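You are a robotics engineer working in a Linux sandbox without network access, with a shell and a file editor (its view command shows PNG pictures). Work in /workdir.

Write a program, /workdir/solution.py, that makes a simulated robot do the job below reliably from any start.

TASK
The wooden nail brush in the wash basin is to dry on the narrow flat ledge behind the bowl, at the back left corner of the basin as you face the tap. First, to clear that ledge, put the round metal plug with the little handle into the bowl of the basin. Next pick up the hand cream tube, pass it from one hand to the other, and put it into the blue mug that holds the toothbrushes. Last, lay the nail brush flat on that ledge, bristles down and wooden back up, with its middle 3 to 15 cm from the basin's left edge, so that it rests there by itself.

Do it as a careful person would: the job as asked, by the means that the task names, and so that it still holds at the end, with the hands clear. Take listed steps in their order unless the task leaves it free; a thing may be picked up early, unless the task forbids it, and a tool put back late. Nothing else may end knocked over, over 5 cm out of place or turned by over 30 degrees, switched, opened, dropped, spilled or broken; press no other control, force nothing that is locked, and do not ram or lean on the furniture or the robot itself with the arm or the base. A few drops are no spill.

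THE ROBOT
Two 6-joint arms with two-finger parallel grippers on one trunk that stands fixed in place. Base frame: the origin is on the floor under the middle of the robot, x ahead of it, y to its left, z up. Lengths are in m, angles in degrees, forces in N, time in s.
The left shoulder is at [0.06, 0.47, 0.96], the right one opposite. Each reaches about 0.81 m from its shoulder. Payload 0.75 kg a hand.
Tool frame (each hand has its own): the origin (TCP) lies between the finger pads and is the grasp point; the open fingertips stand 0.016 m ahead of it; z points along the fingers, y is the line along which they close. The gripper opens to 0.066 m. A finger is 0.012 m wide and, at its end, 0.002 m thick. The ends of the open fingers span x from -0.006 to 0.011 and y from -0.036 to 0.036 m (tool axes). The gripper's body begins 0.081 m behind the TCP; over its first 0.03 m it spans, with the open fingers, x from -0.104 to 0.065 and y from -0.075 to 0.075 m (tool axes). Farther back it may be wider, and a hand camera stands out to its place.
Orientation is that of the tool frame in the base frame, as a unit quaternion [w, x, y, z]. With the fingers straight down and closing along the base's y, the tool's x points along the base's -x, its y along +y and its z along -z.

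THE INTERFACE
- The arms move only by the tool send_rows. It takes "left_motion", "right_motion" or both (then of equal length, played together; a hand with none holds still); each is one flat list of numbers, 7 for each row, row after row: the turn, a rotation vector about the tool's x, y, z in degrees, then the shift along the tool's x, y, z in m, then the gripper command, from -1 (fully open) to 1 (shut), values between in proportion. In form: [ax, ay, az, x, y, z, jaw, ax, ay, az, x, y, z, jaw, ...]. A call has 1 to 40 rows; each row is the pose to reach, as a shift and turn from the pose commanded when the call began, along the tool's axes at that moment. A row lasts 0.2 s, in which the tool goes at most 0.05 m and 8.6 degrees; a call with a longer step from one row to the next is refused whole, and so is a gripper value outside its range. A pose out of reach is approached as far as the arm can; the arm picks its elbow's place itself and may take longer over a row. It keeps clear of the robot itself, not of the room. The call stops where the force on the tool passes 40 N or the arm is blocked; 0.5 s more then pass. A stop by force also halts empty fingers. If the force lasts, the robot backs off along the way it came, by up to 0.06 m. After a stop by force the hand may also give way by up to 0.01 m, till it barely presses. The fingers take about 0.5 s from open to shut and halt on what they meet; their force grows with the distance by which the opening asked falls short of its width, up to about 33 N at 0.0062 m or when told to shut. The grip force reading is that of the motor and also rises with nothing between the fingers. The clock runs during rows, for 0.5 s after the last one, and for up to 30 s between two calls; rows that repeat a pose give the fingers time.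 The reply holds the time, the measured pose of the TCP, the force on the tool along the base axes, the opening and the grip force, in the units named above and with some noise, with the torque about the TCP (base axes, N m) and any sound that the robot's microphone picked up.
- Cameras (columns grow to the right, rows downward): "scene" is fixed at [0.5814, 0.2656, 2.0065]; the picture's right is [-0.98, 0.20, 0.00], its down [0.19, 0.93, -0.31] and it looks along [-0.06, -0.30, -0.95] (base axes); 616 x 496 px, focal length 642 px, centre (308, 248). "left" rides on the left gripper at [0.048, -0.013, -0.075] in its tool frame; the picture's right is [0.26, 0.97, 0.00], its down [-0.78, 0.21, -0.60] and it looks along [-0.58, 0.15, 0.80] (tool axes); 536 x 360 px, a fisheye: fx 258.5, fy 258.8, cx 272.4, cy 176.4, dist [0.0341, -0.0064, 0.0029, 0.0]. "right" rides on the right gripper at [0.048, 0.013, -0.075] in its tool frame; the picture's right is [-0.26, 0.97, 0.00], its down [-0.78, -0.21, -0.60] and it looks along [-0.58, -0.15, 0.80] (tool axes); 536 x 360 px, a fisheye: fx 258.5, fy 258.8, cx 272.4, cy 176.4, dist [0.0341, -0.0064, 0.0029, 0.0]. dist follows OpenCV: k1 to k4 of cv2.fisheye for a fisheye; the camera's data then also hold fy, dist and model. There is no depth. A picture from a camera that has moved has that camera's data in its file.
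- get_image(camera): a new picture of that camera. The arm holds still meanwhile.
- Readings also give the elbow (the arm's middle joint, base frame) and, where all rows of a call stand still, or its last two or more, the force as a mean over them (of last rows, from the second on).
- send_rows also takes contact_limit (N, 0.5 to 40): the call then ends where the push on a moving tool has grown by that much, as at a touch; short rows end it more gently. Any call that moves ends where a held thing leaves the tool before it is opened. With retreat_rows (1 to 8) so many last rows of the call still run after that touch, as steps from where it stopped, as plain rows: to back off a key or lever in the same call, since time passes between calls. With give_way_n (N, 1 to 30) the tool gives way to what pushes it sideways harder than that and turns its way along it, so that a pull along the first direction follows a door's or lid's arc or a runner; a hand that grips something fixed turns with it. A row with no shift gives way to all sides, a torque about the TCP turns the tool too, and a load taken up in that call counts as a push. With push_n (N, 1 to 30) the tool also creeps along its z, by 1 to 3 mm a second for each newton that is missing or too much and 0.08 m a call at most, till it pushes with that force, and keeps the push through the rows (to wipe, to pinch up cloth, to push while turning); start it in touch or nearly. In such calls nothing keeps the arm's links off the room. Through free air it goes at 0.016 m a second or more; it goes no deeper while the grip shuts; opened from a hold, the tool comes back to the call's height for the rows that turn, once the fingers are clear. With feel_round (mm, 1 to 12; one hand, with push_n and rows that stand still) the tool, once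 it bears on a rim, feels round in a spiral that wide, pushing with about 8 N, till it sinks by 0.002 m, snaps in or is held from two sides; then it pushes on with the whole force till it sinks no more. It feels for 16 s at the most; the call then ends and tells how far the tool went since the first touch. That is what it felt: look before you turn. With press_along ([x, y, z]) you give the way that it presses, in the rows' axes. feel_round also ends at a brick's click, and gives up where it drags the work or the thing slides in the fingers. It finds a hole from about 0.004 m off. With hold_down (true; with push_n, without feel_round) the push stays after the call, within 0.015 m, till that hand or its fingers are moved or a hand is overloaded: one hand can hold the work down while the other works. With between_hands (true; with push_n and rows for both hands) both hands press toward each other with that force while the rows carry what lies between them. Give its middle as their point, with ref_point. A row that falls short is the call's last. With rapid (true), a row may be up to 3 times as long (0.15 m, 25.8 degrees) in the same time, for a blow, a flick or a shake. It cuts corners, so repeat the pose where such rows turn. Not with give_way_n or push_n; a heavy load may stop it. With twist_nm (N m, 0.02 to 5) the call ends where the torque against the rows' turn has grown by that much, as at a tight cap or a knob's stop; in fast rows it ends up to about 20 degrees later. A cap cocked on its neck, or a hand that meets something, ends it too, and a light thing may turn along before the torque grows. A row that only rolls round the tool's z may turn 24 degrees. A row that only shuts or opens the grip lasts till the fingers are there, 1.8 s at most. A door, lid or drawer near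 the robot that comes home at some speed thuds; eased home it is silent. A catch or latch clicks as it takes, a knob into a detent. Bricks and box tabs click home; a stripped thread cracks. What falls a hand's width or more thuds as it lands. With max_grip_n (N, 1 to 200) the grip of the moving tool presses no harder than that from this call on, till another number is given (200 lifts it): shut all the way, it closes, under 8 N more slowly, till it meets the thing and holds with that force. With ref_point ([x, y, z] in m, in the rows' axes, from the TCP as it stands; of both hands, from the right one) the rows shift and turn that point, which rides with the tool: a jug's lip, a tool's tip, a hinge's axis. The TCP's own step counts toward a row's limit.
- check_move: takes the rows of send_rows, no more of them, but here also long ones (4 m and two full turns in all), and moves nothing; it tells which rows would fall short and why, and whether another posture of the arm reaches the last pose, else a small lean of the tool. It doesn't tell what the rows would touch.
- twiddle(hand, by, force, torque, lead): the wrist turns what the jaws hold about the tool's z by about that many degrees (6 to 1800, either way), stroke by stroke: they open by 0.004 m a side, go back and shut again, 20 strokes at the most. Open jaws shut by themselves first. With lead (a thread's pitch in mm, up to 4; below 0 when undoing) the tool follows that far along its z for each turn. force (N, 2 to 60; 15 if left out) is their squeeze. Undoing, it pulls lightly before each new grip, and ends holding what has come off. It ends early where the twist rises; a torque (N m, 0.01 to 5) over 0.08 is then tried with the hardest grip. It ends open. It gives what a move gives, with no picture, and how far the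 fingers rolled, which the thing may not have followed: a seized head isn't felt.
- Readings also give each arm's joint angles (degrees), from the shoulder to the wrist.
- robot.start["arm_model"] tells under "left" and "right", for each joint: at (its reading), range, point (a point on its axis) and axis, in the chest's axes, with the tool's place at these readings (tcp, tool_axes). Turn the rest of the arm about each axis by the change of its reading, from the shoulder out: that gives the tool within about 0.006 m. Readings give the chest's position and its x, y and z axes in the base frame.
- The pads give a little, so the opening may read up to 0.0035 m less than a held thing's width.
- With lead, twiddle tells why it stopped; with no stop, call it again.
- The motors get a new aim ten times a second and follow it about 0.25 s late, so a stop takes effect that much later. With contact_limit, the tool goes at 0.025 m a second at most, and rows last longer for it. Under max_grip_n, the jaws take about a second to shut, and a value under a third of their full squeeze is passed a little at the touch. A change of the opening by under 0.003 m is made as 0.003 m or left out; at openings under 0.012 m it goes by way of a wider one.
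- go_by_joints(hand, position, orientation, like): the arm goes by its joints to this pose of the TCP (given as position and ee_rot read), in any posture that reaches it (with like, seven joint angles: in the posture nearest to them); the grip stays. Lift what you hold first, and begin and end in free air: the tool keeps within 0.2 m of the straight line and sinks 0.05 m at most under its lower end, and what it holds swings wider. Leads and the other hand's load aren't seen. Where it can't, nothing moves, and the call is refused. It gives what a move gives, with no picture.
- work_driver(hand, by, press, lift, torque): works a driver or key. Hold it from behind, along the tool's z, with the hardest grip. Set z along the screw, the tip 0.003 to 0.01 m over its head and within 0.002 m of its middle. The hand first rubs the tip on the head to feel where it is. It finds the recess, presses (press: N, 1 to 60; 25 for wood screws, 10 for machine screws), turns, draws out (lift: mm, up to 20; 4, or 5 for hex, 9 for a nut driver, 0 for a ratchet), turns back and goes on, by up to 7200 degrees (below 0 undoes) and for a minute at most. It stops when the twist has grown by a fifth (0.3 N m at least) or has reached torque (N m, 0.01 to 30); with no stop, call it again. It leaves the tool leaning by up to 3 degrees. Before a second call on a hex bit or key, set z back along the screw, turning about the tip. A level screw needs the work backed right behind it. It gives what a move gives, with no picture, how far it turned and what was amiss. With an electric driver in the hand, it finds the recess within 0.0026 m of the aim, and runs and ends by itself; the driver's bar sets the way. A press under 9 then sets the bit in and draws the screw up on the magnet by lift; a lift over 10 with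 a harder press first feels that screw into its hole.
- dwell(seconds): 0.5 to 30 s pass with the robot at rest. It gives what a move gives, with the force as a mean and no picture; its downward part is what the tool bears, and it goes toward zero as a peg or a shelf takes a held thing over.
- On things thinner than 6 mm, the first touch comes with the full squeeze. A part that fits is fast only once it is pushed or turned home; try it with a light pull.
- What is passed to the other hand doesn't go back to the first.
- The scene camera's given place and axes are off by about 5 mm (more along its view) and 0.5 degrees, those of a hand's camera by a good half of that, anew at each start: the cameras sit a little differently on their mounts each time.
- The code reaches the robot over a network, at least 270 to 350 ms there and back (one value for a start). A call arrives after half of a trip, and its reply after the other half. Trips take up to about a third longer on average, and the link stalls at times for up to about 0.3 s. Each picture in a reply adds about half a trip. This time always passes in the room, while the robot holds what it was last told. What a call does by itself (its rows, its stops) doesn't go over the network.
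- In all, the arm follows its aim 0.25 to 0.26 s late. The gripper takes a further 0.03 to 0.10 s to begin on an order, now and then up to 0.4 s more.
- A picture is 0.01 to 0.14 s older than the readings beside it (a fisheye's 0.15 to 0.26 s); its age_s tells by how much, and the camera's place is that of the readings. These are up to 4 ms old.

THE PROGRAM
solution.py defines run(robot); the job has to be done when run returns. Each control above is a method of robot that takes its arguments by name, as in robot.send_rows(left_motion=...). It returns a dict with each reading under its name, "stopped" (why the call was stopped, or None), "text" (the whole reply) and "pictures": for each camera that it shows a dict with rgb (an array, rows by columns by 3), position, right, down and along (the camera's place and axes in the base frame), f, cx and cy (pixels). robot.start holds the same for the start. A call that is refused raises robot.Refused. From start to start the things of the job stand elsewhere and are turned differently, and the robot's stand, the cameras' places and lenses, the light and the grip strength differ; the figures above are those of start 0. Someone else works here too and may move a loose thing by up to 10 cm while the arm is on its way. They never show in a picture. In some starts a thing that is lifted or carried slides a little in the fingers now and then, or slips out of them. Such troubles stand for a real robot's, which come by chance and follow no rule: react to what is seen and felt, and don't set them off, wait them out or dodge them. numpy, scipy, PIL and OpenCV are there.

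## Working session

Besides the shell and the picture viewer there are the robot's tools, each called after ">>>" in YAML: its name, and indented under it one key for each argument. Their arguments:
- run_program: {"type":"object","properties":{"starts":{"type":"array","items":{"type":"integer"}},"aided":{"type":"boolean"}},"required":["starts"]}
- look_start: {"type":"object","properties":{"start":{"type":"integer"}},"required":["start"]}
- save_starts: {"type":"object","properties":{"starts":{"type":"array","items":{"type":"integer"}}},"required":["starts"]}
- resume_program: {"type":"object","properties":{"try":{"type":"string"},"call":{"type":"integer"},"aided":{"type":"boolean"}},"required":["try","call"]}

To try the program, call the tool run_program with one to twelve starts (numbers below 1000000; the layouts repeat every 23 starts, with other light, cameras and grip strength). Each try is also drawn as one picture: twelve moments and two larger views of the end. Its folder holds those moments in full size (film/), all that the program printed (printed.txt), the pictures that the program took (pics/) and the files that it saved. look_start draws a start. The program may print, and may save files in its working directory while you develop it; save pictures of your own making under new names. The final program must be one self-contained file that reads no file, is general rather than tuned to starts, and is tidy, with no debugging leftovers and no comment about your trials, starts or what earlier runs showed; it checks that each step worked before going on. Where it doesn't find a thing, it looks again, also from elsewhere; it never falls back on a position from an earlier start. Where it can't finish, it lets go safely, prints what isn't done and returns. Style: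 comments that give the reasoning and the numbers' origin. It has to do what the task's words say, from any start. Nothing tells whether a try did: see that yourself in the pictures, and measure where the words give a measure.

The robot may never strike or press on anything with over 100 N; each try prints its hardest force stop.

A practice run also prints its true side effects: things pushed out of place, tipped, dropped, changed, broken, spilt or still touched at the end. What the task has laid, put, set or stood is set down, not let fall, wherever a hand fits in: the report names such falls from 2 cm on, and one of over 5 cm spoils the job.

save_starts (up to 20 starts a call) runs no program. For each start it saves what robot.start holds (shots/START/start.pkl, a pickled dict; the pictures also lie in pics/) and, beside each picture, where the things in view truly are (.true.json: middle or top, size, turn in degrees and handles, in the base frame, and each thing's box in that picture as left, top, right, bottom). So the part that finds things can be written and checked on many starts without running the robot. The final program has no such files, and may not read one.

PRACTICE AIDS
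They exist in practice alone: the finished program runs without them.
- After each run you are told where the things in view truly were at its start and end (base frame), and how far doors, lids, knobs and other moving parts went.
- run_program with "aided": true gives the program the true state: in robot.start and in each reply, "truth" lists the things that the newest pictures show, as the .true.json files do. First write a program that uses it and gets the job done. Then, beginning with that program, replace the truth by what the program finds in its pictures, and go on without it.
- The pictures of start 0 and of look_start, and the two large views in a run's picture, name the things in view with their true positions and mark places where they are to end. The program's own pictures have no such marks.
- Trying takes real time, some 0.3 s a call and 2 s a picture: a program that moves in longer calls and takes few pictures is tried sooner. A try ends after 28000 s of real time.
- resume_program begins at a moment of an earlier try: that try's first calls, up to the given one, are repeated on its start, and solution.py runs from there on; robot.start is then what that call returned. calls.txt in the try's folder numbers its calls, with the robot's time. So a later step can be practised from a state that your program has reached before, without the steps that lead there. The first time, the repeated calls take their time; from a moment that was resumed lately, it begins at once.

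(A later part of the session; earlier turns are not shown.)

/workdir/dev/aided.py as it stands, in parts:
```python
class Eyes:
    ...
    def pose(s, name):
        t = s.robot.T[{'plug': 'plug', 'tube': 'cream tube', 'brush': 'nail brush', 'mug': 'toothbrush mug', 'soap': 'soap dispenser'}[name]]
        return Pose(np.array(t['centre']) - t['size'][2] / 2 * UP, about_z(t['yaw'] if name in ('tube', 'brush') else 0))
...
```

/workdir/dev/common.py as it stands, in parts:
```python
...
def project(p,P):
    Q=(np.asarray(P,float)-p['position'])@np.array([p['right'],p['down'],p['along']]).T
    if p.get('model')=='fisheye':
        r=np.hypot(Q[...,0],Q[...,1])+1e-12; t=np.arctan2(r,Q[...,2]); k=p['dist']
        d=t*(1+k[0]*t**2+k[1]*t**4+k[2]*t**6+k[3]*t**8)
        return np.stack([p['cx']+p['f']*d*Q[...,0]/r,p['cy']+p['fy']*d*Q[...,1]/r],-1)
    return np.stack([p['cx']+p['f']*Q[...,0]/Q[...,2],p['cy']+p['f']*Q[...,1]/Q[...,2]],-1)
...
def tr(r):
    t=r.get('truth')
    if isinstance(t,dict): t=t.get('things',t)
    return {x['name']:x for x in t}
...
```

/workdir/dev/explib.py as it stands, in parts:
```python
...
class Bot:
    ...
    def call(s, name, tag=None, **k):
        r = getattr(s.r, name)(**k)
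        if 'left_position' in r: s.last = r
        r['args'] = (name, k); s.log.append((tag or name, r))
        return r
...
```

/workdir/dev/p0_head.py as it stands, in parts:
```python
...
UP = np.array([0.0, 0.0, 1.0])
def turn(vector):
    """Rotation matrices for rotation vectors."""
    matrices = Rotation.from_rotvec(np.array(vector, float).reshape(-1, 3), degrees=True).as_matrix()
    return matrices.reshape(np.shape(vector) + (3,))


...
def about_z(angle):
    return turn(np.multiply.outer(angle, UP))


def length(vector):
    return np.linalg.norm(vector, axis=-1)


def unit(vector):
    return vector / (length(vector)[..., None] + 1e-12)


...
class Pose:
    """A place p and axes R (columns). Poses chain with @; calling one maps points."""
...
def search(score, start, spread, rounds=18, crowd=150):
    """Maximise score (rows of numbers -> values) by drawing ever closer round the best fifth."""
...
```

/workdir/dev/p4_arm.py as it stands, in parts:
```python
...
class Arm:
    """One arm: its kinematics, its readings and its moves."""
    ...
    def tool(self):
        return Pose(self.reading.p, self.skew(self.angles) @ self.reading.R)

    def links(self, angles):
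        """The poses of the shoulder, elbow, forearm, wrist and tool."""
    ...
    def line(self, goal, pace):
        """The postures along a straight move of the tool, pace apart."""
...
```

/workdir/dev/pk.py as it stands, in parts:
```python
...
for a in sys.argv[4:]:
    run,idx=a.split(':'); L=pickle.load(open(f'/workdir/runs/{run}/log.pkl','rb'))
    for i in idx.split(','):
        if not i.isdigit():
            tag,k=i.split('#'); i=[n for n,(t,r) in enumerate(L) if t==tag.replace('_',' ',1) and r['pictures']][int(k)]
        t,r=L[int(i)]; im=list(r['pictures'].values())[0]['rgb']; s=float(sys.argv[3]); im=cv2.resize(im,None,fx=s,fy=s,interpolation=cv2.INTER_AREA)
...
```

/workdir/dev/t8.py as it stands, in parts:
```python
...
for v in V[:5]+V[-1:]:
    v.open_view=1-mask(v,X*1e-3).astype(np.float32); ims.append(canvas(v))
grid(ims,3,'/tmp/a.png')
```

View /tmp/a.png

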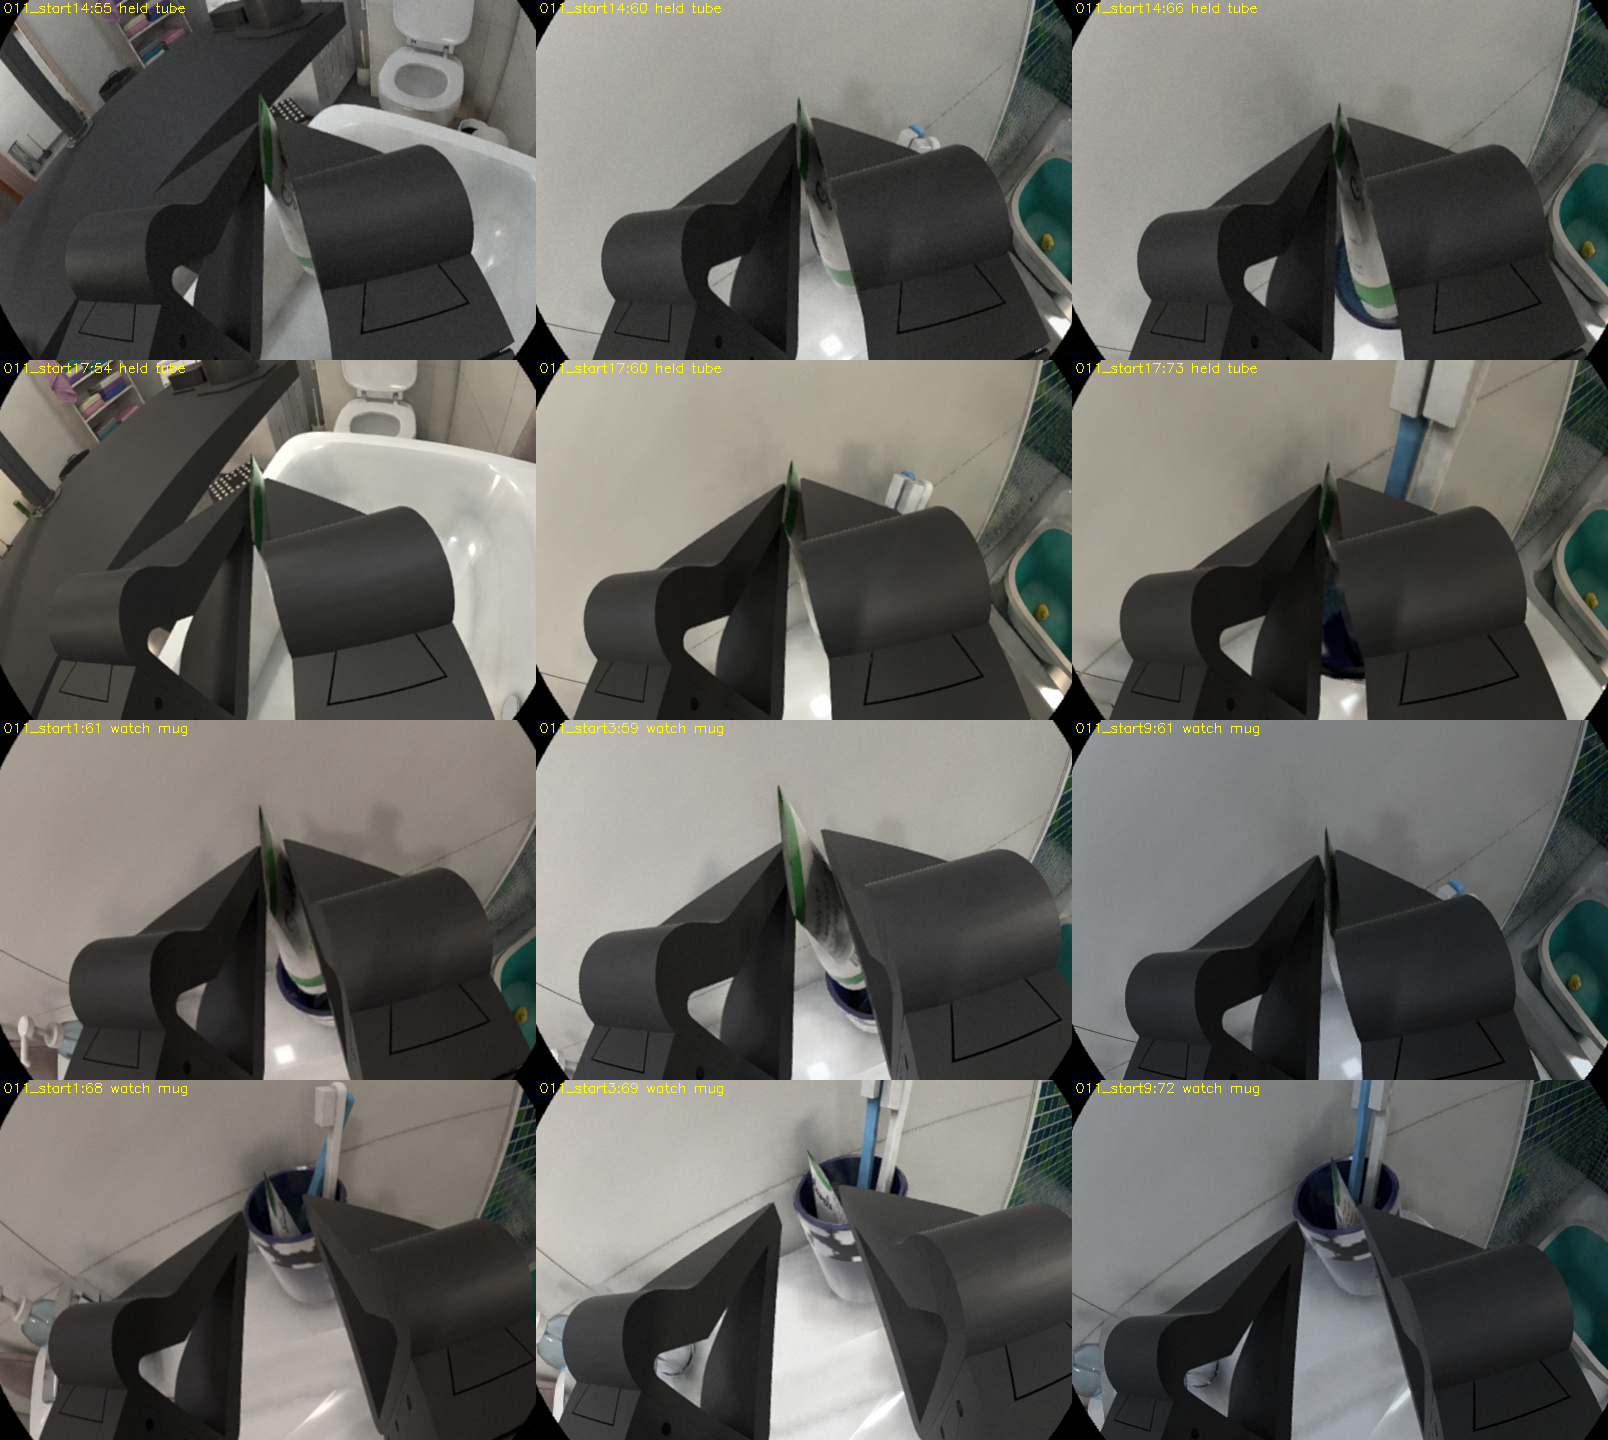

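```bash
cd /workdir/dev; cat > p1_view.py <<'E'


# ---------------------------------------------------------------- pictures

# Sections through a finger, a little generous: tool z, lowest and highest x, thickness.
FINGER_SECTIONS = np.array([[0.019, -0.001, 0.007, 0.002], [-0.002, -0.005, 0.011, 0.012],
                            [-0.025, -0.010, 0.014, 0.026], [-0.038, -0.013, 0.020, 0.045],
                            [-0.052, -0.015, 0.018, 0.040], [-0.075, -0.022, 0.010, 0.038]])

# The outline of the two open fingertips as the left camera sees them (tool frame; the right
# camera sees the mirror image): along the top edge, across the tip, back along the pad.
TIP_OUTLINES = np.array([
    [[0.0118, -0.0468, -0.0037], [0.0068, -0.0348, 0.0219], [-0.0020, -0.0338, 0.0180], [-0.0046, -0.0338, -0.0180]],
    [[0.0118, 0.0452, -0.0016], [0.0079, 0.0342, 0.0190], [-0.0002, 0.0322, 0.0151], [-0.0065, 0.0322, -0.0138]]])


class View:
    """One picture, with the camera that took it."""

    def __init__(self, picture):
        self.rgb = np.ascontiguousarray(picture["rgb"])
        axes = np.column_stack([picture["right"], picture["down"], picture["along"]])
        self.camera = Pose(picture["position"], Rotation.from_matrix(axes).as_matrix())
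        self.focal = np.array([picture["f"], picture.get("fy", picture["f"])])
        self.centre = np.array([picture["cx"], picture["cy"]])
        self.fisheye = np.array(picture["dist"]) if picture.get("model") == "fisheye" else None
        self.open_view = np.ones(self.rgb.shape[:2], np.float32)
        self.blurred = {}

    def bend(self, angle):
        square = angle * angle
        k = self.fisheye.tolist()
        return angle * (1 + square * (k[0] + square * (k[1] + square * (k[2] + square * k[3]))))

    def project(self, points):
        x, y, z = np.moveaxis((points - self.camera.p) @ self.camera.R, -1, 0).astype(np.float32)
        if self.fisheye is None:
            scale = 1 / np.maximum(z, 1e-3)
        else:
            radius = np.hypot(x, y) + 1e-9
            scale = self.bend(np.arctan2(radius, z)) / radius
        return np.stack([x * scale, y * scale], -1) * self.focal + self.centre

    def rays(self, pixels):
        flat = (np.asarray(pixels, float) - self.centre) / self.focal
        if self.fisheye is not None:
            angle = bent = length(flat)[..., None] + 1e-9
            for _ in range(8):
                angle = angle * bent / self.bend(angle)
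            flat = flat * np.tan(np.minimum(angle, 1.5)) / bent
        return unit(np.concatenate([flat, np.ones_like(flat[..., :1])], -1)) @ self.camera.R.T

    def pixel_size(self, point):
        return length(point - self.camera.p) / self.focal[0]

    def read(self, name, pixels, blur=0.0):
        """The values of a layer at pixels (cases, points, 2); 0 outside the picture."""
        blur = round(float(blur), 1)
        if (name, blur) not in self.blurred:
            layer = getattr(self, name).astype(np.float32)
            self.blurred[name, blur] = cv2.GaussianBlur(layer, (0, 0), blur) if blur else layer
        return cv2.remap(self.blurred[name, blur], pixels.astype(np.float32), None, cv2.INTER_LINEAR)

    @cached_property
    def light(self):
        """Log brightness, so that a contrast is the same number in any light."""
        return np.log(self.rgb.mean(2, dtype=np.float32) + 12)

    def hide_fingers(self, tool, opening):
        """Mask out the hand's own fingers and the black corners of the fisheye."""
        z = np.linspace(*FINGER_SECTIONS[[0, -1], 0], 13)
        low, high, thick = (np.interp(-z, -FINGER_SECTIONS[:, 0], column) for column in FINGER_SECTIONS.T[1:])
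        hidden = np.zeros(self.rgb.shape[:2], np.uint8)
        for side in (-1, 1):
            corners = np.stack([np.c_[x, side * (opening / 2 + share * thick), z]
                                for x in (low, high) for share in (0, 1)], 1)
            pixels = self.project(tool(corners)).round().astype(np.int32)
            for slab in range(len(z) - 1):
                cv2.fillConvexPoly(hidden, cv2.convexHull(pixels[slab:slab + 2].reshape(-1, 2)), 1)
        rows, columns = np.indices(hidden.shape)
        hidden[np.hypot(columns - self.centre[0], rows - self.centre[1]) > 1.08 * self.focal[0]] = 1
        self.open_view = 1 - cv2.dilate(hidden, np.ones((7, 7), np.uint8)).astype(np.float32)

    def mount_shift(self, tool, side):
        """How far a hand camera sits off its given place (tool axes), from the open fingertips.

        Also gives the share of their outline that stood out, from 0 to 1."""
        along = np.linspace(0.08, 0.92, 8)[:, None, None, None]
        outline = TIP_OUTLINES * [1, side, 1]
        points, ahead = (tool((outline[:, :-1] + share * np.diff(outline, axis=1)).reshape(-1, 3))
                         for share in (along, along + 0.02))
        outward = unit(self.project(ahead) - self.project(points))[:, ::-1] * [1, -1] * side
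        outward *= np.tile(np.repeat([1, -1], 3), 8)[:, None]
        shift = np.zeros(3)
        for reach, spread in ((4.0, 0.003), (1.5, 0.001)):
            def contrast(shifts):
                pixels = self.project(points - (shifts @ tool.R.T)[:, None])
                outside, inside = (self.read("light", pixels + step * outward, reach / 2) for step in (reach, -reach))
                return np.tanh((outside - inside) / 0.7).mean(1)

            shift, value = search(contrast, shift, [spread] * 3, rounds=12)
        return shift, value

    def lines(self):
        """The straight edges in view: the normal of the plane through each and the camera
        (camera axes), and its length in pixels."""
        grey = cv2.GaussianBlur(self.light, (0, 0), 0.9)
        grey = np.clip((grey - np.percentile(grey, 99)) * 170 + 250, 0, 255).astype(np.uint8)
        found = cv2.createLineSegmentDetector(cv2.LSD_REFINE_ADV, 0.8, 0.6, 1.0).detect(grey)[0]
        if found is None:
            return np.zeros((0, 3)), np.zeros(0)
        ends = found.reshape(-1, 2, 2)
        size = length(ends[:, 1] - ends[:, 0])
        along = ends[:, :1] + np.linspace(0, 1, 7)[None, :, None] * (ends[:, 1:] - ends[:, :1])
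        keep = (size > 12) & (self.read("open_view", along).mean(1) > 0.8)
        rays = self.rays(ends[keep]) @ self.camera.R
        return unit(np.cross(rays[:, 0], rays[:, 1])), size[keep]
E
cat > lv.py <<'E'
import time,glob,pickle,sys,os
from common import tr,shot,rrect,circ
from common import grid as sheet
for f in sorted(glob.glob('/workdir/dev/p[0-4]_*.py')): exec(compile(open(f).read(),f,'exec'))
np.set_printoptions(linewidth=200,suppress=True,precision=3)
NAMES={'plug':'plug','tube':'cream tube','brush':'nail brush','mug':'toothbrush mug','soap':'soap dispenser'}
def true_pose(T,name):
    t=T[NAMES[name]]; return Pose(np.array(t['centre'])-t['size'][2]/2*UP,about_z(t['yaw'] if name in('tube','brush') else 0))
def logviews(run):
    L=pickle.load(open(f'/workdir/runs/{run}/log.pkl','rb')); out=[]; T={}
    class R: start=L[0][1]
    A={h:Arm(R,h) for h in('left','right')}
    for i,(tag,r) in enumerate(L):
        if 'left_position' in r: [a.read(r) for a in A.values()]
        if r.get('truth'): T=dict(T,**tr(r))
        for c,p in r['pictures'].items():
            v=View(p); v.tag=tag; v.cam=c; v.T=T; v.i=i; v.run=run; v.pic=p
            if c!='scene': v.tool=A[c].reading; v.w=A[c].opening; v.angles=A[c].angles; v.arm=A[c]
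            v.tools={h:a.reading for h,a in A.items()}; v.ws={h:a.opening for h,a in A.items()}
            out.append(v)
    for c in('left','right'):
        S=[v.mount_shift(v.tool,A[c].side) for v in [v for v in out if v.cam==c and v.w>0.065][:3]]
        sh=max(S,key=lambda s:s[1])[0]
        for v in out:
            if v.cam==c: v.camera=v.camera+v.tool.R@sh; v.hide_fingers(v.tool,v.w); v.mount=(sh,[round(s[1],2) for s in S])
    return out
def dr(img,v,P,col,s=1,dots=False):
    uv=(v.project(np.array(P,float))+0.5)*s-0.5
    if dots:
        for a in uv.reshape(-1,2):
            if np.abs(a).max()<1e4: cv2.circle(img,tuple((a*16).astype(int)),10,col,-1,cv2.LINE_AA,4)
        return
    for a,b in zip(uv[:-1],uv[1:]):
        if np.linalg.norm(a-b)<100*s and np.abs(a).max()<1e4: cv2.line(img,tuple((a*16).astype(int)),tuple((b*16).astype(int)),col,1,cv2.LINE_AA,4)
def canvas(v,s=1,mask=False):
    im=cv2.resize((255*(v.rgb/255.)**0.8).astype(np.uint8),None,fx=s,fy=s,interpolation=cv2.INTER_CUBIC)
    if mask:
        m=cv2.resize(v.open_view,None,fx=s,fy=s,interpolation=cv2.INTER_NEAREST)
        cv2.drawContours(im,cv2.findContours((m>.5).astype(np.uint8),cv2.RETR_LIST,cv2.CHAIN_APPROX_NONE)[0],-1,(255,255,0),1)
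    return im
def crop(im,v,point,half,s,size,text=''):
    c=(v.project(np.array(point,float)[None])[0]+.5)*s; h=half/v.pixel_size(point)*s
    M=np.array([[size/2/h,0,size/2-c[0]*size/2/h],[0,size/2/h,size/2-c[1]*size/2/h]]); o=cv2.warpAffine(im,M,(size,size),flags=cv2.INTER_CUBIC if h<size/2 else cv2.INTER_LINEAR)
    cv2.putText(o,text,(2,11),0,0.4,(255,255,0)); return o
E
cat > t13.py <<'E'
from lv import *
def jac(v):
    ch=v.arm.links(v.angles); return np.array([UP,ch[0].y,ch[1].y,ch[2].z,ch[3].y,ch[4].z]).T
def single(v):
    n,size=v.lines(); n=n@v.camera.R.T; slack=np.hypot(0.008,0.7/size)
    def ag(t,w):
        miss=np.abs(n@turn(-t)).min(-1); return np.exp(-.5*miss**2/(slack**2+w**2))@np.minimum(size/30,2)-.5*(t**2).sum(1)/9
    b=search(lambda t:ag(t,.015),np.zeros(3),[3]*3,8,400)[0]; b,val=search(lambda t:ag(t,0),b,[.7]*3,10); return b,val
for run in sys.argv[1:]:
    V=logviews(run)
    for c in('left','right'):
        W=[v for v in V if v.cam==c]; S=[single(v) for v in W]; J=np.array([jac(v) for v in W]); D=np.array([s[0] for s in S]); w=np.ones(len(W))
        for it in range(20):
            A=(J*w[:,None,None]).reshape(-1,6); b=np.linalg.solve(A.T@A+np.eye(6)/9,A.T@(D*w[:,None]).ravel()); res=D-J@b; w=1/np.hypot(1,length(res))
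        print(run,c,'b',b.round(1),W[0].mount)
        for v,s,r in list(zip(W,S,res))[::2]: print('  ',v.i,v.tag,'D',s[0].round(1),'val %.0f'%s[1],'res',r.round(1))
E
python t13.py 011_start3 011_start10
```

```text
011_start3 left b [-0.1  0.2  0.2 -1.9  0.5 -0.2] (array([ 0.002,  0.001, -0.005]), [np.float32(0.51), np.float32(0.79), np.float32(0.69)])
   0 start D [-2.1 -0.8  0.2] val 45 res [-0.1  0.   0.3]
   8 watch plug D [-5.7  0.6  1.8] val 26 res [-4.5 -1.   0.7]
   12 watch plug D [ 0.4 -5.4 -3.4] val 24 res [ 1.7 -6.9 -4.5]
   18 held plug D [-0.9  1.8  2. ] val 17 res [-0.3 -0.1  1.1]
   27 watch tube D [-2.1  1.  -1.2] val 40 res [-0.3 -0.1 -2. ]
   31 watch tube D [-1.3  2.4  0.8] val 36 res [0.4 1.2 0.1]
   37 held tube D [-1.3  1.6  0.5] val 55 res [-0.3 -0.3 -0.1]
   77 watch brush D [-1.4  2.1  1.1] val 37 res [-0.3  0.5 -0. ]
   81 watch brush D [-1.5  1.7  1.9] val 39 res [-0.5  0.1  0.7]
   86 held brush D [2.1 2.  1.4] val 22 res [3.7 0.5 1.1]
011_start3 right b [ 0.5  0.2  0.2 -3.2  1.   1.4] (array([-0.005, -0.002,  0.004]), [np.float32(0.85), np.float32(0.35)])
   0 start D [-2.7 -1.5 -2.1] val 58 res [-0.2  0.5 -0.2]
   41 watch tube D [-3.6  0.3  2.7] val 39 res [-0.4 -0.2  0.5]
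   46 watch tube D [-3.8 -1.2  2.7] val 40 res [-0.8 -1.5  0.3]
   58 held tube D [ 1.7 -1.3  3.3] val 9 res [2.9 0.8 1.8]
   61 held tube D [-1.  -0.6  1.8] val 9 res [0.2 1.4 0.1]
   64 held tube D [-1.8 -2.2  1.2] val 11 res [-0.7 -0.3 -0.8]
   69 watch mug D [ 0.  -1.6  2.3] val 36 res [ 0.7  0.2 -0.1]
011_start10 left b [-0.4 -0.2 -0.2  2.  -2.1 -2.5] (array([ 0.001,  0.002, -0.004]), [np.float32(0.46), np.float32(0.79), np.float32(0.76)])
   0 start D [ 3.4 -0.   2.3] val 52 res [ 0.1 -0.3 -0. ]
   8 watch plug D [-1.4 -2.7  0.2] val 27 res [-0.5  0.1  0.1]
   12 watch plug D [-1.  -4.2 -1.6] val 20 res [-0.1 -1.4 -1.7]
   18 held plug D [-0.  -1.5  2.5] val 23 res [-0.1  0.2  1.1]
   29 watch tube D [ 1.2  0.7 -1.3] val 27 res [ 0.3 -0.5 -2.1]
   33 watch tube D [ 2.  -1.2 -1. ] val 31 res [ 1.1 -2.1 -2.2]
   40 held tube D [ 2.4 -0.5  1.7] val 54 res [0.1 0.2 0. ]
   81 watch brush D [ 1.8 -1.6  1.4] val 43 res [ 0.3 -0.3  0. ]
   85 watch brush D [ 1.4 -0.6  2. ] val 42 res [-0.1  0.6  0.7]
   90 held brush D [ 0.6 -1.2  2.5] val 21 res [0.  0.5 0.4]
011_start10 right b [-0.4 -0.1 -0.1  1.1  0.6 -2.3] (array([-0.002,  0.003,  0.003]), [np.float32(0.83), np.float32(0.3)])
   0 start D [0.  1.7 2.3] val 46 res [-0.2  0.6  0. ]
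   44 watch tube D [ 2.3 -1.7  0.5] val 42 res [-0.2 -0.4  0. ]
   50 watch tube D [ 2.4 -0.9  0.6] val 41 res [0.  0.3 0.1]
   62 held tube D [-1.1  0.8  0.6] val 11 res [-0.1  0.3 -0.1]
   65 held tube D [-1.1  0.5  0.6] val 12 res [-0.1 -0.  -0.2]
   68 held tube D [-0.7  0.4  0.9] val 10 res [ 0.4 -0.2  0.2]
   73 watch mug D [-1.   0.7  0.7] val 29 res [ 0.2 -0.2  0.3]
```

```bash
cd /workdir/dev; ls -la; wc -l p*.py
```

```text
total 172
drwxr-xr-x 3 agent agent  4096 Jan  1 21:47 .
drwxr-xr-x 7 agent agent  4096 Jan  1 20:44 ..
-rw-r--r-- 1 agent agent  2724 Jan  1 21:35 aided.py
-rw-r--r-- 1 agent agent  2259 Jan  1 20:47 common.py
-rw-r--r-- 1 agent agent   719 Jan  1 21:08 devlog.py
-rw-r--r-- 1 agent agent  1958 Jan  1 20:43 e1.py
-rw-r--r-- 1 agent agent  5243 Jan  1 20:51 e2.py
-rw-r--r-- 1 agent agent  1512 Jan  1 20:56 e3.py
-rw-r--r-- 1 agent agent  4010 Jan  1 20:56 explib.py
-rw-r--r-- 1 agent agent  3221 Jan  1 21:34 fake.py
-rw-r--r-- 1 agent agent   829 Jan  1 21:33 lg.py
-rw-r--r-- 1 agent agent  2664 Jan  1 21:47 lv.py
-rw-r--r-- 1 agent agent   674 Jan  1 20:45 mont.py
drwxr-xr-x 2 agent agent  4096 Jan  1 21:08 old
-rw-r--r-- 1 agent agent  3727 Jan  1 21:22 p0_head.py
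-rw-r--r-- 1 agent agent  6332 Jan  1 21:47 p1_view.py
-rw-r--r-- 1 agent agent  4913 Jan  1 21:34 p3_room.py
-rw-r--r-- 1 agent agent 10170 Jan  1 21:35 p4_arm.py
-rw-r--r-- 1 agent agent 15091 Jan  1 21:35 p5_job.py
-rw-r--r-- 1 agent agent   663 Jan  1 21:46 pk.py
-rw-r--r-- 1 agent agent  1312 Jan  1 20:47 t1.py
-rw-r--r-- 1 agent agent   813 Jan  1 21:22 t10.py
-rw-r--r-- 1 agent agent  1879 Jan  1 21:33 t11.py
-rw-r--r-- 1 agent agent  1113 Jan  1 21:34 t12.py
-rw-r--r-- 1 agent agent  1037 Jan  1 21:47 t13.py
-rw-r--r-- 1 agent agent  1108 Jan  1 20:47 t2.py
-rw-r--r-- 1 agent agent   996 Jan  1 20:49 t3.py
-rw-r--r-- 1 agent agent  1536 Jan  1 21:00 t4.py
-rw-r--r-- 1 agent agent   916 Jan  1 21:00 t5.py
-rw-r--r-- 1 agent agent  1958 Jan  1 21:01 t6.py
-rw-r--r-- 1 agent agent   869 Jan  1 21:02 t7.py
-rw-r--r-- 1 agent agent  1544 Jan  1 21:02 t8.py
-rw-r--r-- 1 agent agent   887 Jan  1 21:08 x1.py
-rw-r--r-- 1 agent agent  1095 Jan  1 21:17 x2.py
  120 p0_head.py
  117 p1_view.py
   94 p3_room.py
  196 p4_arm.py
  305 p5_job.py
   12 pk.py
  844 total
```

```bash
cd /workdir/dev; cat p0_head.py p1_view.py p3_room.py
```

```text
import itertools
from functools import cached_property

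import cv2
import numpy as np
from scipy.spatial.transform import Rotation


class Trouble(Exception):
    """A step did not go as it should."""


# ---------------------------------------------------------------- geometry
# Lengths are in m and angles in degrees. Nearly everything takes whole arrays of cases at once.

UP = np.array([0.0, 0.0, 1.0])


def turn(vector):
    """Rotation matrices for rotation vectors."""
    matrices = Rotation.from_rotvec(np.array(vector, float).reshape(-1, 3), degrees=True).as_matrix()
    return matrices.reshape(np.shape(vector) + (3,))


def turn_of(matrix):
    return Rotation.from_matrix(matrix).as_rotvec(degrees=True)


def about_x(angle):
    return turn(np.multiply.outer(angle, [1, 0, 0]))


def about_y(angle):
    return turn(np.multiply.outer(angle, [0, 1, 0]))


def about_z(angle):
    return turn(np.multiply.outer(angle, UP))


def length(vector):
    return np.linalg.norm(vector, axis=-1)


def unit(vector):
    return vector / (length(vector)[..., None] + 1e-12)


def angle_between(a, b):
    return np.degrees(np.arccos(np.clip((unit(a) * unit(b)).sum(-1), -1, 1)))


def heading_of(vector):
    return np.degrees(np.arctan2(vector[..., 1], vector[..., 0]))


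def wrap(angle, period=360):
    return (angle + period / 2) % period - period / 2


def shortfall(value, wanted):
    return np.maximum(wanted - value, 0)


def grid(*ranges):
    """All combinations of the ranges, as one column for each."""
    return np.array(list(itertools.product(*ranges)), float).T


class Pose:
    """A place p and axes R (columns). Poses chain with @; calling one maps points."""

    def __init__(self, p=(0, 0, 0), R=np.eye(3)):
        cases = np.broadcast_shapes(np.shape(p)[:-1], np.shape(R)[:-2])
        self.p = np.broadcast_to(p, cases + (3,)).astype(float)
        self.R = np.broadcast_to(R, cases + (3, 3)).astype(float)
        self.x, self.y, self.z = np.moveaxis(self.R, -1, 0)

    def __matmul__(self, other):
        return Pose(self.at(other.p), self.R @ other.R)

    def __add__(self, shift):
        return Pose(self.p + shift, self.R)

    def __getitem__(self, index):
        return Pose(self.p[index], self.R[index])

    def __call__(self, points):
        return np.asarray(points, float) @ np.swapaxes(self.R, -1, -2) + self.p[..., None, :]

    def at(self, point):
        return self.p + (self.R @ np.asarray(point, float)[..., None])[..., 0]

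    def inverse(self):
        back = Pose(R=np.swapaxes(self.R, -1, -2))
        return back + back.at(-self.p)

    def line_to(self, goal, shares):
        swing = turn_of(goal.R @ self.R.T)
        return Pose(self.p + np.outer(shares, goal.p - self.p), turn(np.outer(shares, swing)) @ self.R)


def search(score, start, spread, rounds=18, crowd=150):
    """Maximise score (rows of numbers -> values) by drawing ever closer round the best fifth."""
    random = np.random.default_rng(0)
    mean, cover = np.array(start, float), np.diag(np.square(np.array(spread, float)))
    best, best_value = mean, score(mean[None])[0]
    floor = cover * 1e-6
    for _ in range(rounds):
        rows = mean + random.standard_normal((crowd, len(mean))) @ np.linalg.cholesky(cover + floor).T
        values = score(rows)
        order = np.argsort(-values)[:crowd // 5]
        if values[order[0]] > best_value:
            best, best_value = rows[order[0]], values[order[0]]
        weights = np.log(len(order) + 1) - np.log(np.arange(1, len(order) + 1))
        weights /= weights.sum()
        steps = rows[order] - mean
        cover = 0.3 * cover + 0.7 * (steps.T * weights) @ steps
        mean = mean + weights @ steps
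    return best, best_value


# ---------------------------------------------------------------- pictures

# Sections through a finger, a little generous: tool z, lowest and highest x, thickness.
FINGER_SECTIONS = np.array([[0.019, -0.001, 0.007, 0.002], [-0.002, -0.005, 0.011, 0.012],
                            [-0.025, -0.010, 0.014, 0.026], [-0.038, -0.013, 0.020, 0.045],
                            [-0.052, -0.015, 0.018, 0.040], [-0.075, -0.022, 0.010, 0.038]])

# The outline of the two open fingertips as the left camera sees them (tool frame; the right
# camera sees the mirror image): along the top edge, across the tip, back along the pad.
TIP_OUTLINES = np.array([
    [[0.0118, -0.0468, -0.0037], [0.0068, -0.0348, 0.0219], [-0.0020, -0.0338, 0.0180], [-0.0046, -0.0338, -0.0180]],
    [[0.0118, 0.0452, -0.0016], [0.0079, 0.0342, 0.0190], [-0.0002, 0.0322, 0.0151], [-0.0065, 0.0322, -0.0138]]])


class View:
    """One picture, with the camera that took it."""

    def __init__(self, picture):
        self.rgb = np.ascontiguousarray(picture["rgb"])
        axes = np.column_stack([picture["right"], picture["down"], picture["along"]])
        self.camera = Pose(picture["position"], Rotation.from_matrix(axes).as_matrix())
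        self.focal = np.array([picture["f"], picture.get("fy", picture["f"])])
        self.centre = np.array([picture["cx"], picture["cy"]])
        self.fisheye = np.array(picture["dist"]) if picture.get("model") == "fisheye" else None
        self.open_view = np.ones(self.rgb.shape[:2], np.float32)
        self.blurred = {}

    def bend(self, angle):
        square = angle * angle
        k = self.fisheye.tolist()
        return angle * (1 + square * (k[0] + square * (k[1] + square * (k[2] + square * k[3]))))

    def project(self, points):
        x, y, z = np.moveaxis((points - self.camera.p) @ self.camera.R, -1, 0).astype(np.float32)
        if self.fisheye is None:
            scale = 1 / np.maximum(z, 1e-3)
        else:
            radius = np.hypot(x, y) + 1e-9
            scale = self.bend(np.arctan2(radius, z)) / radius
        return np.stack([x * scale, y * scale], -1) * self.focal + self.centre

    def rays(self, pixels):
        flat = (np.asarray(pixels, float) - self.centre) / self.focal
        if self.fisheye is not None:
            angle = bent = length(flat)[..., None] + 1e-9
            for _ in range(8):
                angle = angle * bent / self.bend(angle)
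            flat = flat * np.tan(np.minimum(angle, 1.5)) / bent
        return unit(np.concatenate([flat, np.ones_like(flat[..., :1])], -1)) @ self.camera.R.T

    def pixel_size(self, point):
        return length(point - self.camera.p) / self.focal[0]

    def read(self, name, pixels, blur=0.0):
        """The values of a layer at pixels (cases, points, 2); 0 outside the picture."""
        blur = round(float(blur), 1)
        if (name, blur) not in self.blurred:
            layer = getattr(self, name).astype(np.float32)
            self.blurred[name, blur] = cv2.GaussianBlur(layer, (0, 0), blur) if blur else layer
        return cv2.remap(self.blurred[name, blur], pixels.astype(np.float32), None, cv2.INTER_LINEAR)

    @cached_property
    def light(self):
        """Log brightness, so that a contrast is the same number in any light."""
        return np.log(self.rgb.mean(2, dtype=np.float32) + 12)

    def hide_fingers(self, tool, opening):
        """Mask out the hand's own fingers and the black corners of the fisheye."""
        z = np.linspace(*FINGER_SECTIONS[[0, -1], 0], 13)
        low, high, thick = (np.interp(-z, -FINGER_SECTIONS[:, 0], column) for column in FINGER_SECTIONS.T[1:])
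        hidden = np.zeros(self.rgb.shape[:2], np.uint8)
        for side in (-1, 1):
            corners = np.stack([np.c_[x, side * (opening / 2 + share * thick), z]
                                for x in (low, high) for share in (0, 1)], 1)
            pixels = self.project(tool(corners)).round().astype(np.int32)
            for slab in range(len(z) - 1):
                cv2.fillConvexPoly(hidden, cv2.convexHull(pixels[slab:slab + 2].reshape(-1, 2)), 1)
        rows, columns = np.indices(hidden.shape)
        hidden[np.hypot(columns - self.centre[0], rows - self.centre[1]) > 1.08 * self.focal[0]] = 1
        self.open_view = 1 - cv2.dilate(hidden, np.ones((7, 7), np.uint8)).astype(np.float32)

    def mount_shift(self, tool, side):
        """How far a hand camera sits off its given place (tool axes), from the open fingertips.

        Also gives the share of their outline that stood out, from 0 to 1."""
        along = np.linspace(0.08, 0.92, 8)[:, None, None, None]
        outline = TIP_OUTLINES * [1, side, 1]
        points, ahead = (tool((outline[:, :-1] + share * np.diff(outline, axis=1)).reshape(-1, 3))
                         for share in (along, along + 0.02))
        outward = unit(self.project(ahead) - self.project(points))[:, ::-1] * [1, -1] * side
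        outward *= np.tile(np.repeat([1, -1], 3), 8)[:, None]
        shift = np.zeros(3)
        for reach, spread in ((4.0, 0.003), (1.5, 0.001)):
            def contrast(shifts):
                pixels = self.project(points - (shifts @ tool.R.T)[:, None])
                outside, inside = (self.read("light", pixels + step * outward, reach / 2) for step in (reach, -reach))
                return np.tanh((outside - inside) / 0.7).mean(1)

            shift, value = search(contrast, shift, [spread] * 3, rounds=12)
        return shift, value

    def lines(self):
        """The straight edges in view: the normal of the plane through each and the camera
        (camera axes), and its length in pixels."""
        grey = cv2.GaussianBlur(self.light, (0, 0), 0.9)
        grey = np.clip((grey - np.percentile(grey, 99)) * 170 + 250, 0, 255).astype(np.uint8)
        found = cv2.createLineSegmentDetector(cv2.LSD_REFINE_ADV, 0.8, 0.6, 1.0).detect(grey)[0]
        if found is None:
            return np.zeros((0, 3)), np.zeros(0)
        ends = found.reshape(-1, 2, 2)
        size = length(ends[:, 1] - ends[:, 0])
        along = ends[:, :1] + np.linspace(0, 1, 7)[None, :, None] * (ends[:, 1:] - ends[:, :1])
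        keep = (size > 12) & (self.read("open_view", along).mean(1) > 0.8)
        rays = self.rays(ends[keep]) @ self.camera.R
        return unit(np.cross(rays[:, 0], rays[:, 1])), size[keep]


# ---------------------------------------------------------------- the room

# The basin's own frame lies in the middle of its top, x towards the wall. Its measures, and
# those of the things, were taken from pictures.
RIM_HEIGHT, BOWL_DEPTH = 0.812, 0.106
BASIN_HALF, BASIN_CORNER = np.array([0.227, 0.299]), 0.05
LEDGE_EDGE, WALL = 0.107, 0.230
BOWL_MIDDLE = np.array([-0.048, 0, -BOWL_DEPTH])
FLOOR_HALF, BOWL_SLOPE = np.array([0.105, 0.21]), 0.5  # its flat floor; run over rise of its sides

# Blocks as (lowest corner, highest corner, rounding of the upright edges).
FIXTURES = [((WALL - 0.006, -2, -1), (1, 2, 2), 0),  # nearer than it is: the arm is stiff that way
            ((0.139, -0.028, 0), (0.195, 0.028, 0.135), 0.027),  # tap
            ((0.048, -0.018, 0.055), (0.19, 0.018, 0.145), 0.01),  # its spout and lever
            ((0.115, 0.325, -0.3), (WALL, 0.45, 0.25), 0.03),  # towel
            ((0.2, 0.42, 0.28), (WALL, 0.58, 0.38), 0),  # light switches
            ((-1, -2, -1), (-0.26, 2, 0.02), 0)]  # the robot's table

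# A thing's frame lies in the middle of its foot, x along its longer side.
BLOCKS = {
    "plug": [((-0.024, -0.024, 0), (0.024, 0.024, 0.004), 0.024),
             ((-0.008, -0.008, 0), (0.008, 0.008, 0.024), 0.008)],
    "tube": [((-0.017, -0.016, 0), (0.017, 0.016, 0.07), 0.015),
             ((-0.022, -0.008, 0.07), (0.022, 0.008, 0.125), 0.007)],
    "brush": [((-0.048, -0.018, 0), (0.048, 0.018, 0.034), 0.01)],
    "soap": [((-0.025, -0.036, 0), (0.025, 0.036, 0.134), 0.02),
             ((-0.045, -0.02, 0.134), (0.018, 0.02, 0.172), 0.01)],
    "mug": [((-0.039, -0.039, 0), (0.039, 0.039, 0.105), 0.039),
            ((-0.013, -0.047, 0.105), (0.013, -0.018, 0.138), 0),  # the toothbrushes lean to the right
            ((-0.013, -0.064, 0.138), (0.013, -0.034, 0.172), 0)]}

# What moves is a set of balls (x, y, z, radius). A finger's y counts outward from its pad.
FINGER_BALLS = np.array([[0.003, 0.002, 0.015, 0.003], [0.003, 0.004, 0.005, 0.006], [0.003, 0.008, -0.008, 0.008],
                         [0.002, 0.012, -0.022, 0.012], [0.003, 0.023, -0.038, 0.021], [-0.003, 0.02, -0.06, 0.02]])
GRIPPER_BALLS = np.array(
    [[x, y, -0.096, 0.018] for x in (-0.024, 0, 0.024) for y in (-0.06, -0.03, 0, 0.03, 0.06)]  # rail
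    + [[x, y, -0.101, 0.022] for x in (-0.058, -0.086) for y in (-0.007, 0.007)]  # housing
    + [[0.048, y, -0.09, 0.022] for y in (-0.008, 0.008)]  # camera
    + [[0, 0, z, 0.042] for z in (-0.135, -0.17, -0.205)])
LOAD_BALLS = {"plug": np.array([[x, y, 0.008, 0.008] for x in (-0.012, 0.012) for y in (-0.012, 0.012)]),
              "tube": np.array([[0, 0, z, 0.016] for z in (0.014, 0.04, 0.065, 0.09, 0.11)]),
              "brush": np.array([[x, 0, 0.018, 0.018] for x in (-0.032, 0, 0.032)])}


def block_gap(points, low, high, rounding):
    """The distance of points from a block; negative inside it."""
    out = np.maximum(low - points, points - high)
    plan = out[..., :2] + rounding
    beside = length(np.maximum(plan, 0)) + np.minimum(plan.max(-1), 0) - rounding
    both = np.stack([beside, out[..., 2]], -1)
    return length(np.maximum(both, 0)) + np.minimum(both.max(-1), 0)


class Balls:
    """A moving body, with the margin that each of its balls should keep."""

    def __init__(self, places, radii, margins):
        self.places, self.radii, self.margins = places, radii, margins

    def distance(self, points):
        return (length(points[..., :, None, :] - self.places[..., None, :, :]) - self.radii).min(-1)

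    def crowding(self, obstacle, wider=0.0):
        """A cost for passing close to the room or another body: 4 for each ball that touches it."""
        margins = self.margins + wider
        return 4 * np.square(shortfall(obstacle.distance(self.places) - self.radii, margins) / margins).sum(-1)


class Room:
    """The basin and where the loose things were last seen, except those in a hand."""

    def __init__(self, basin):
        self.basin = basin
        self.things = {}

    def distance(self, places):
        local = (places - self.basin.p) @ self.basin.R
        bowl = local - BOWL_MIDDLE
        to_sides = (FLOOR_HALF + BOWL_SLOPE * bowl[..., 2:] - np.abs(bowl[..., :2])).min(-1)
        inside = np.minimum(bowl[..., 2], to_sides / np.hypot(1, BOWL_SLOPE))
        gap = np.maximum(block_gap(local, (*-BASIN_HALF, -1), (*BASIN_HALF, 0), BASIN_CORNER), inside)
        for block in FIXTURES:
            gap = np.minimum(gap, block_gap(local, *block))
        for name, thing in self.things.items():
            local = (places - thing.p) @ thing.R
            for block in BLOCKS[name]:
                gap = np.minimum(gap, block_gap(local, *block))
        return gap

    def in_bowl(self, point):
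        local = self.basin.inverse().at(point)
        return bool((np.abs(local - BOWL_MIDDLE)[:2] < FLOOR_HALF + 0.045).all() and local[2] < -0.03)
```

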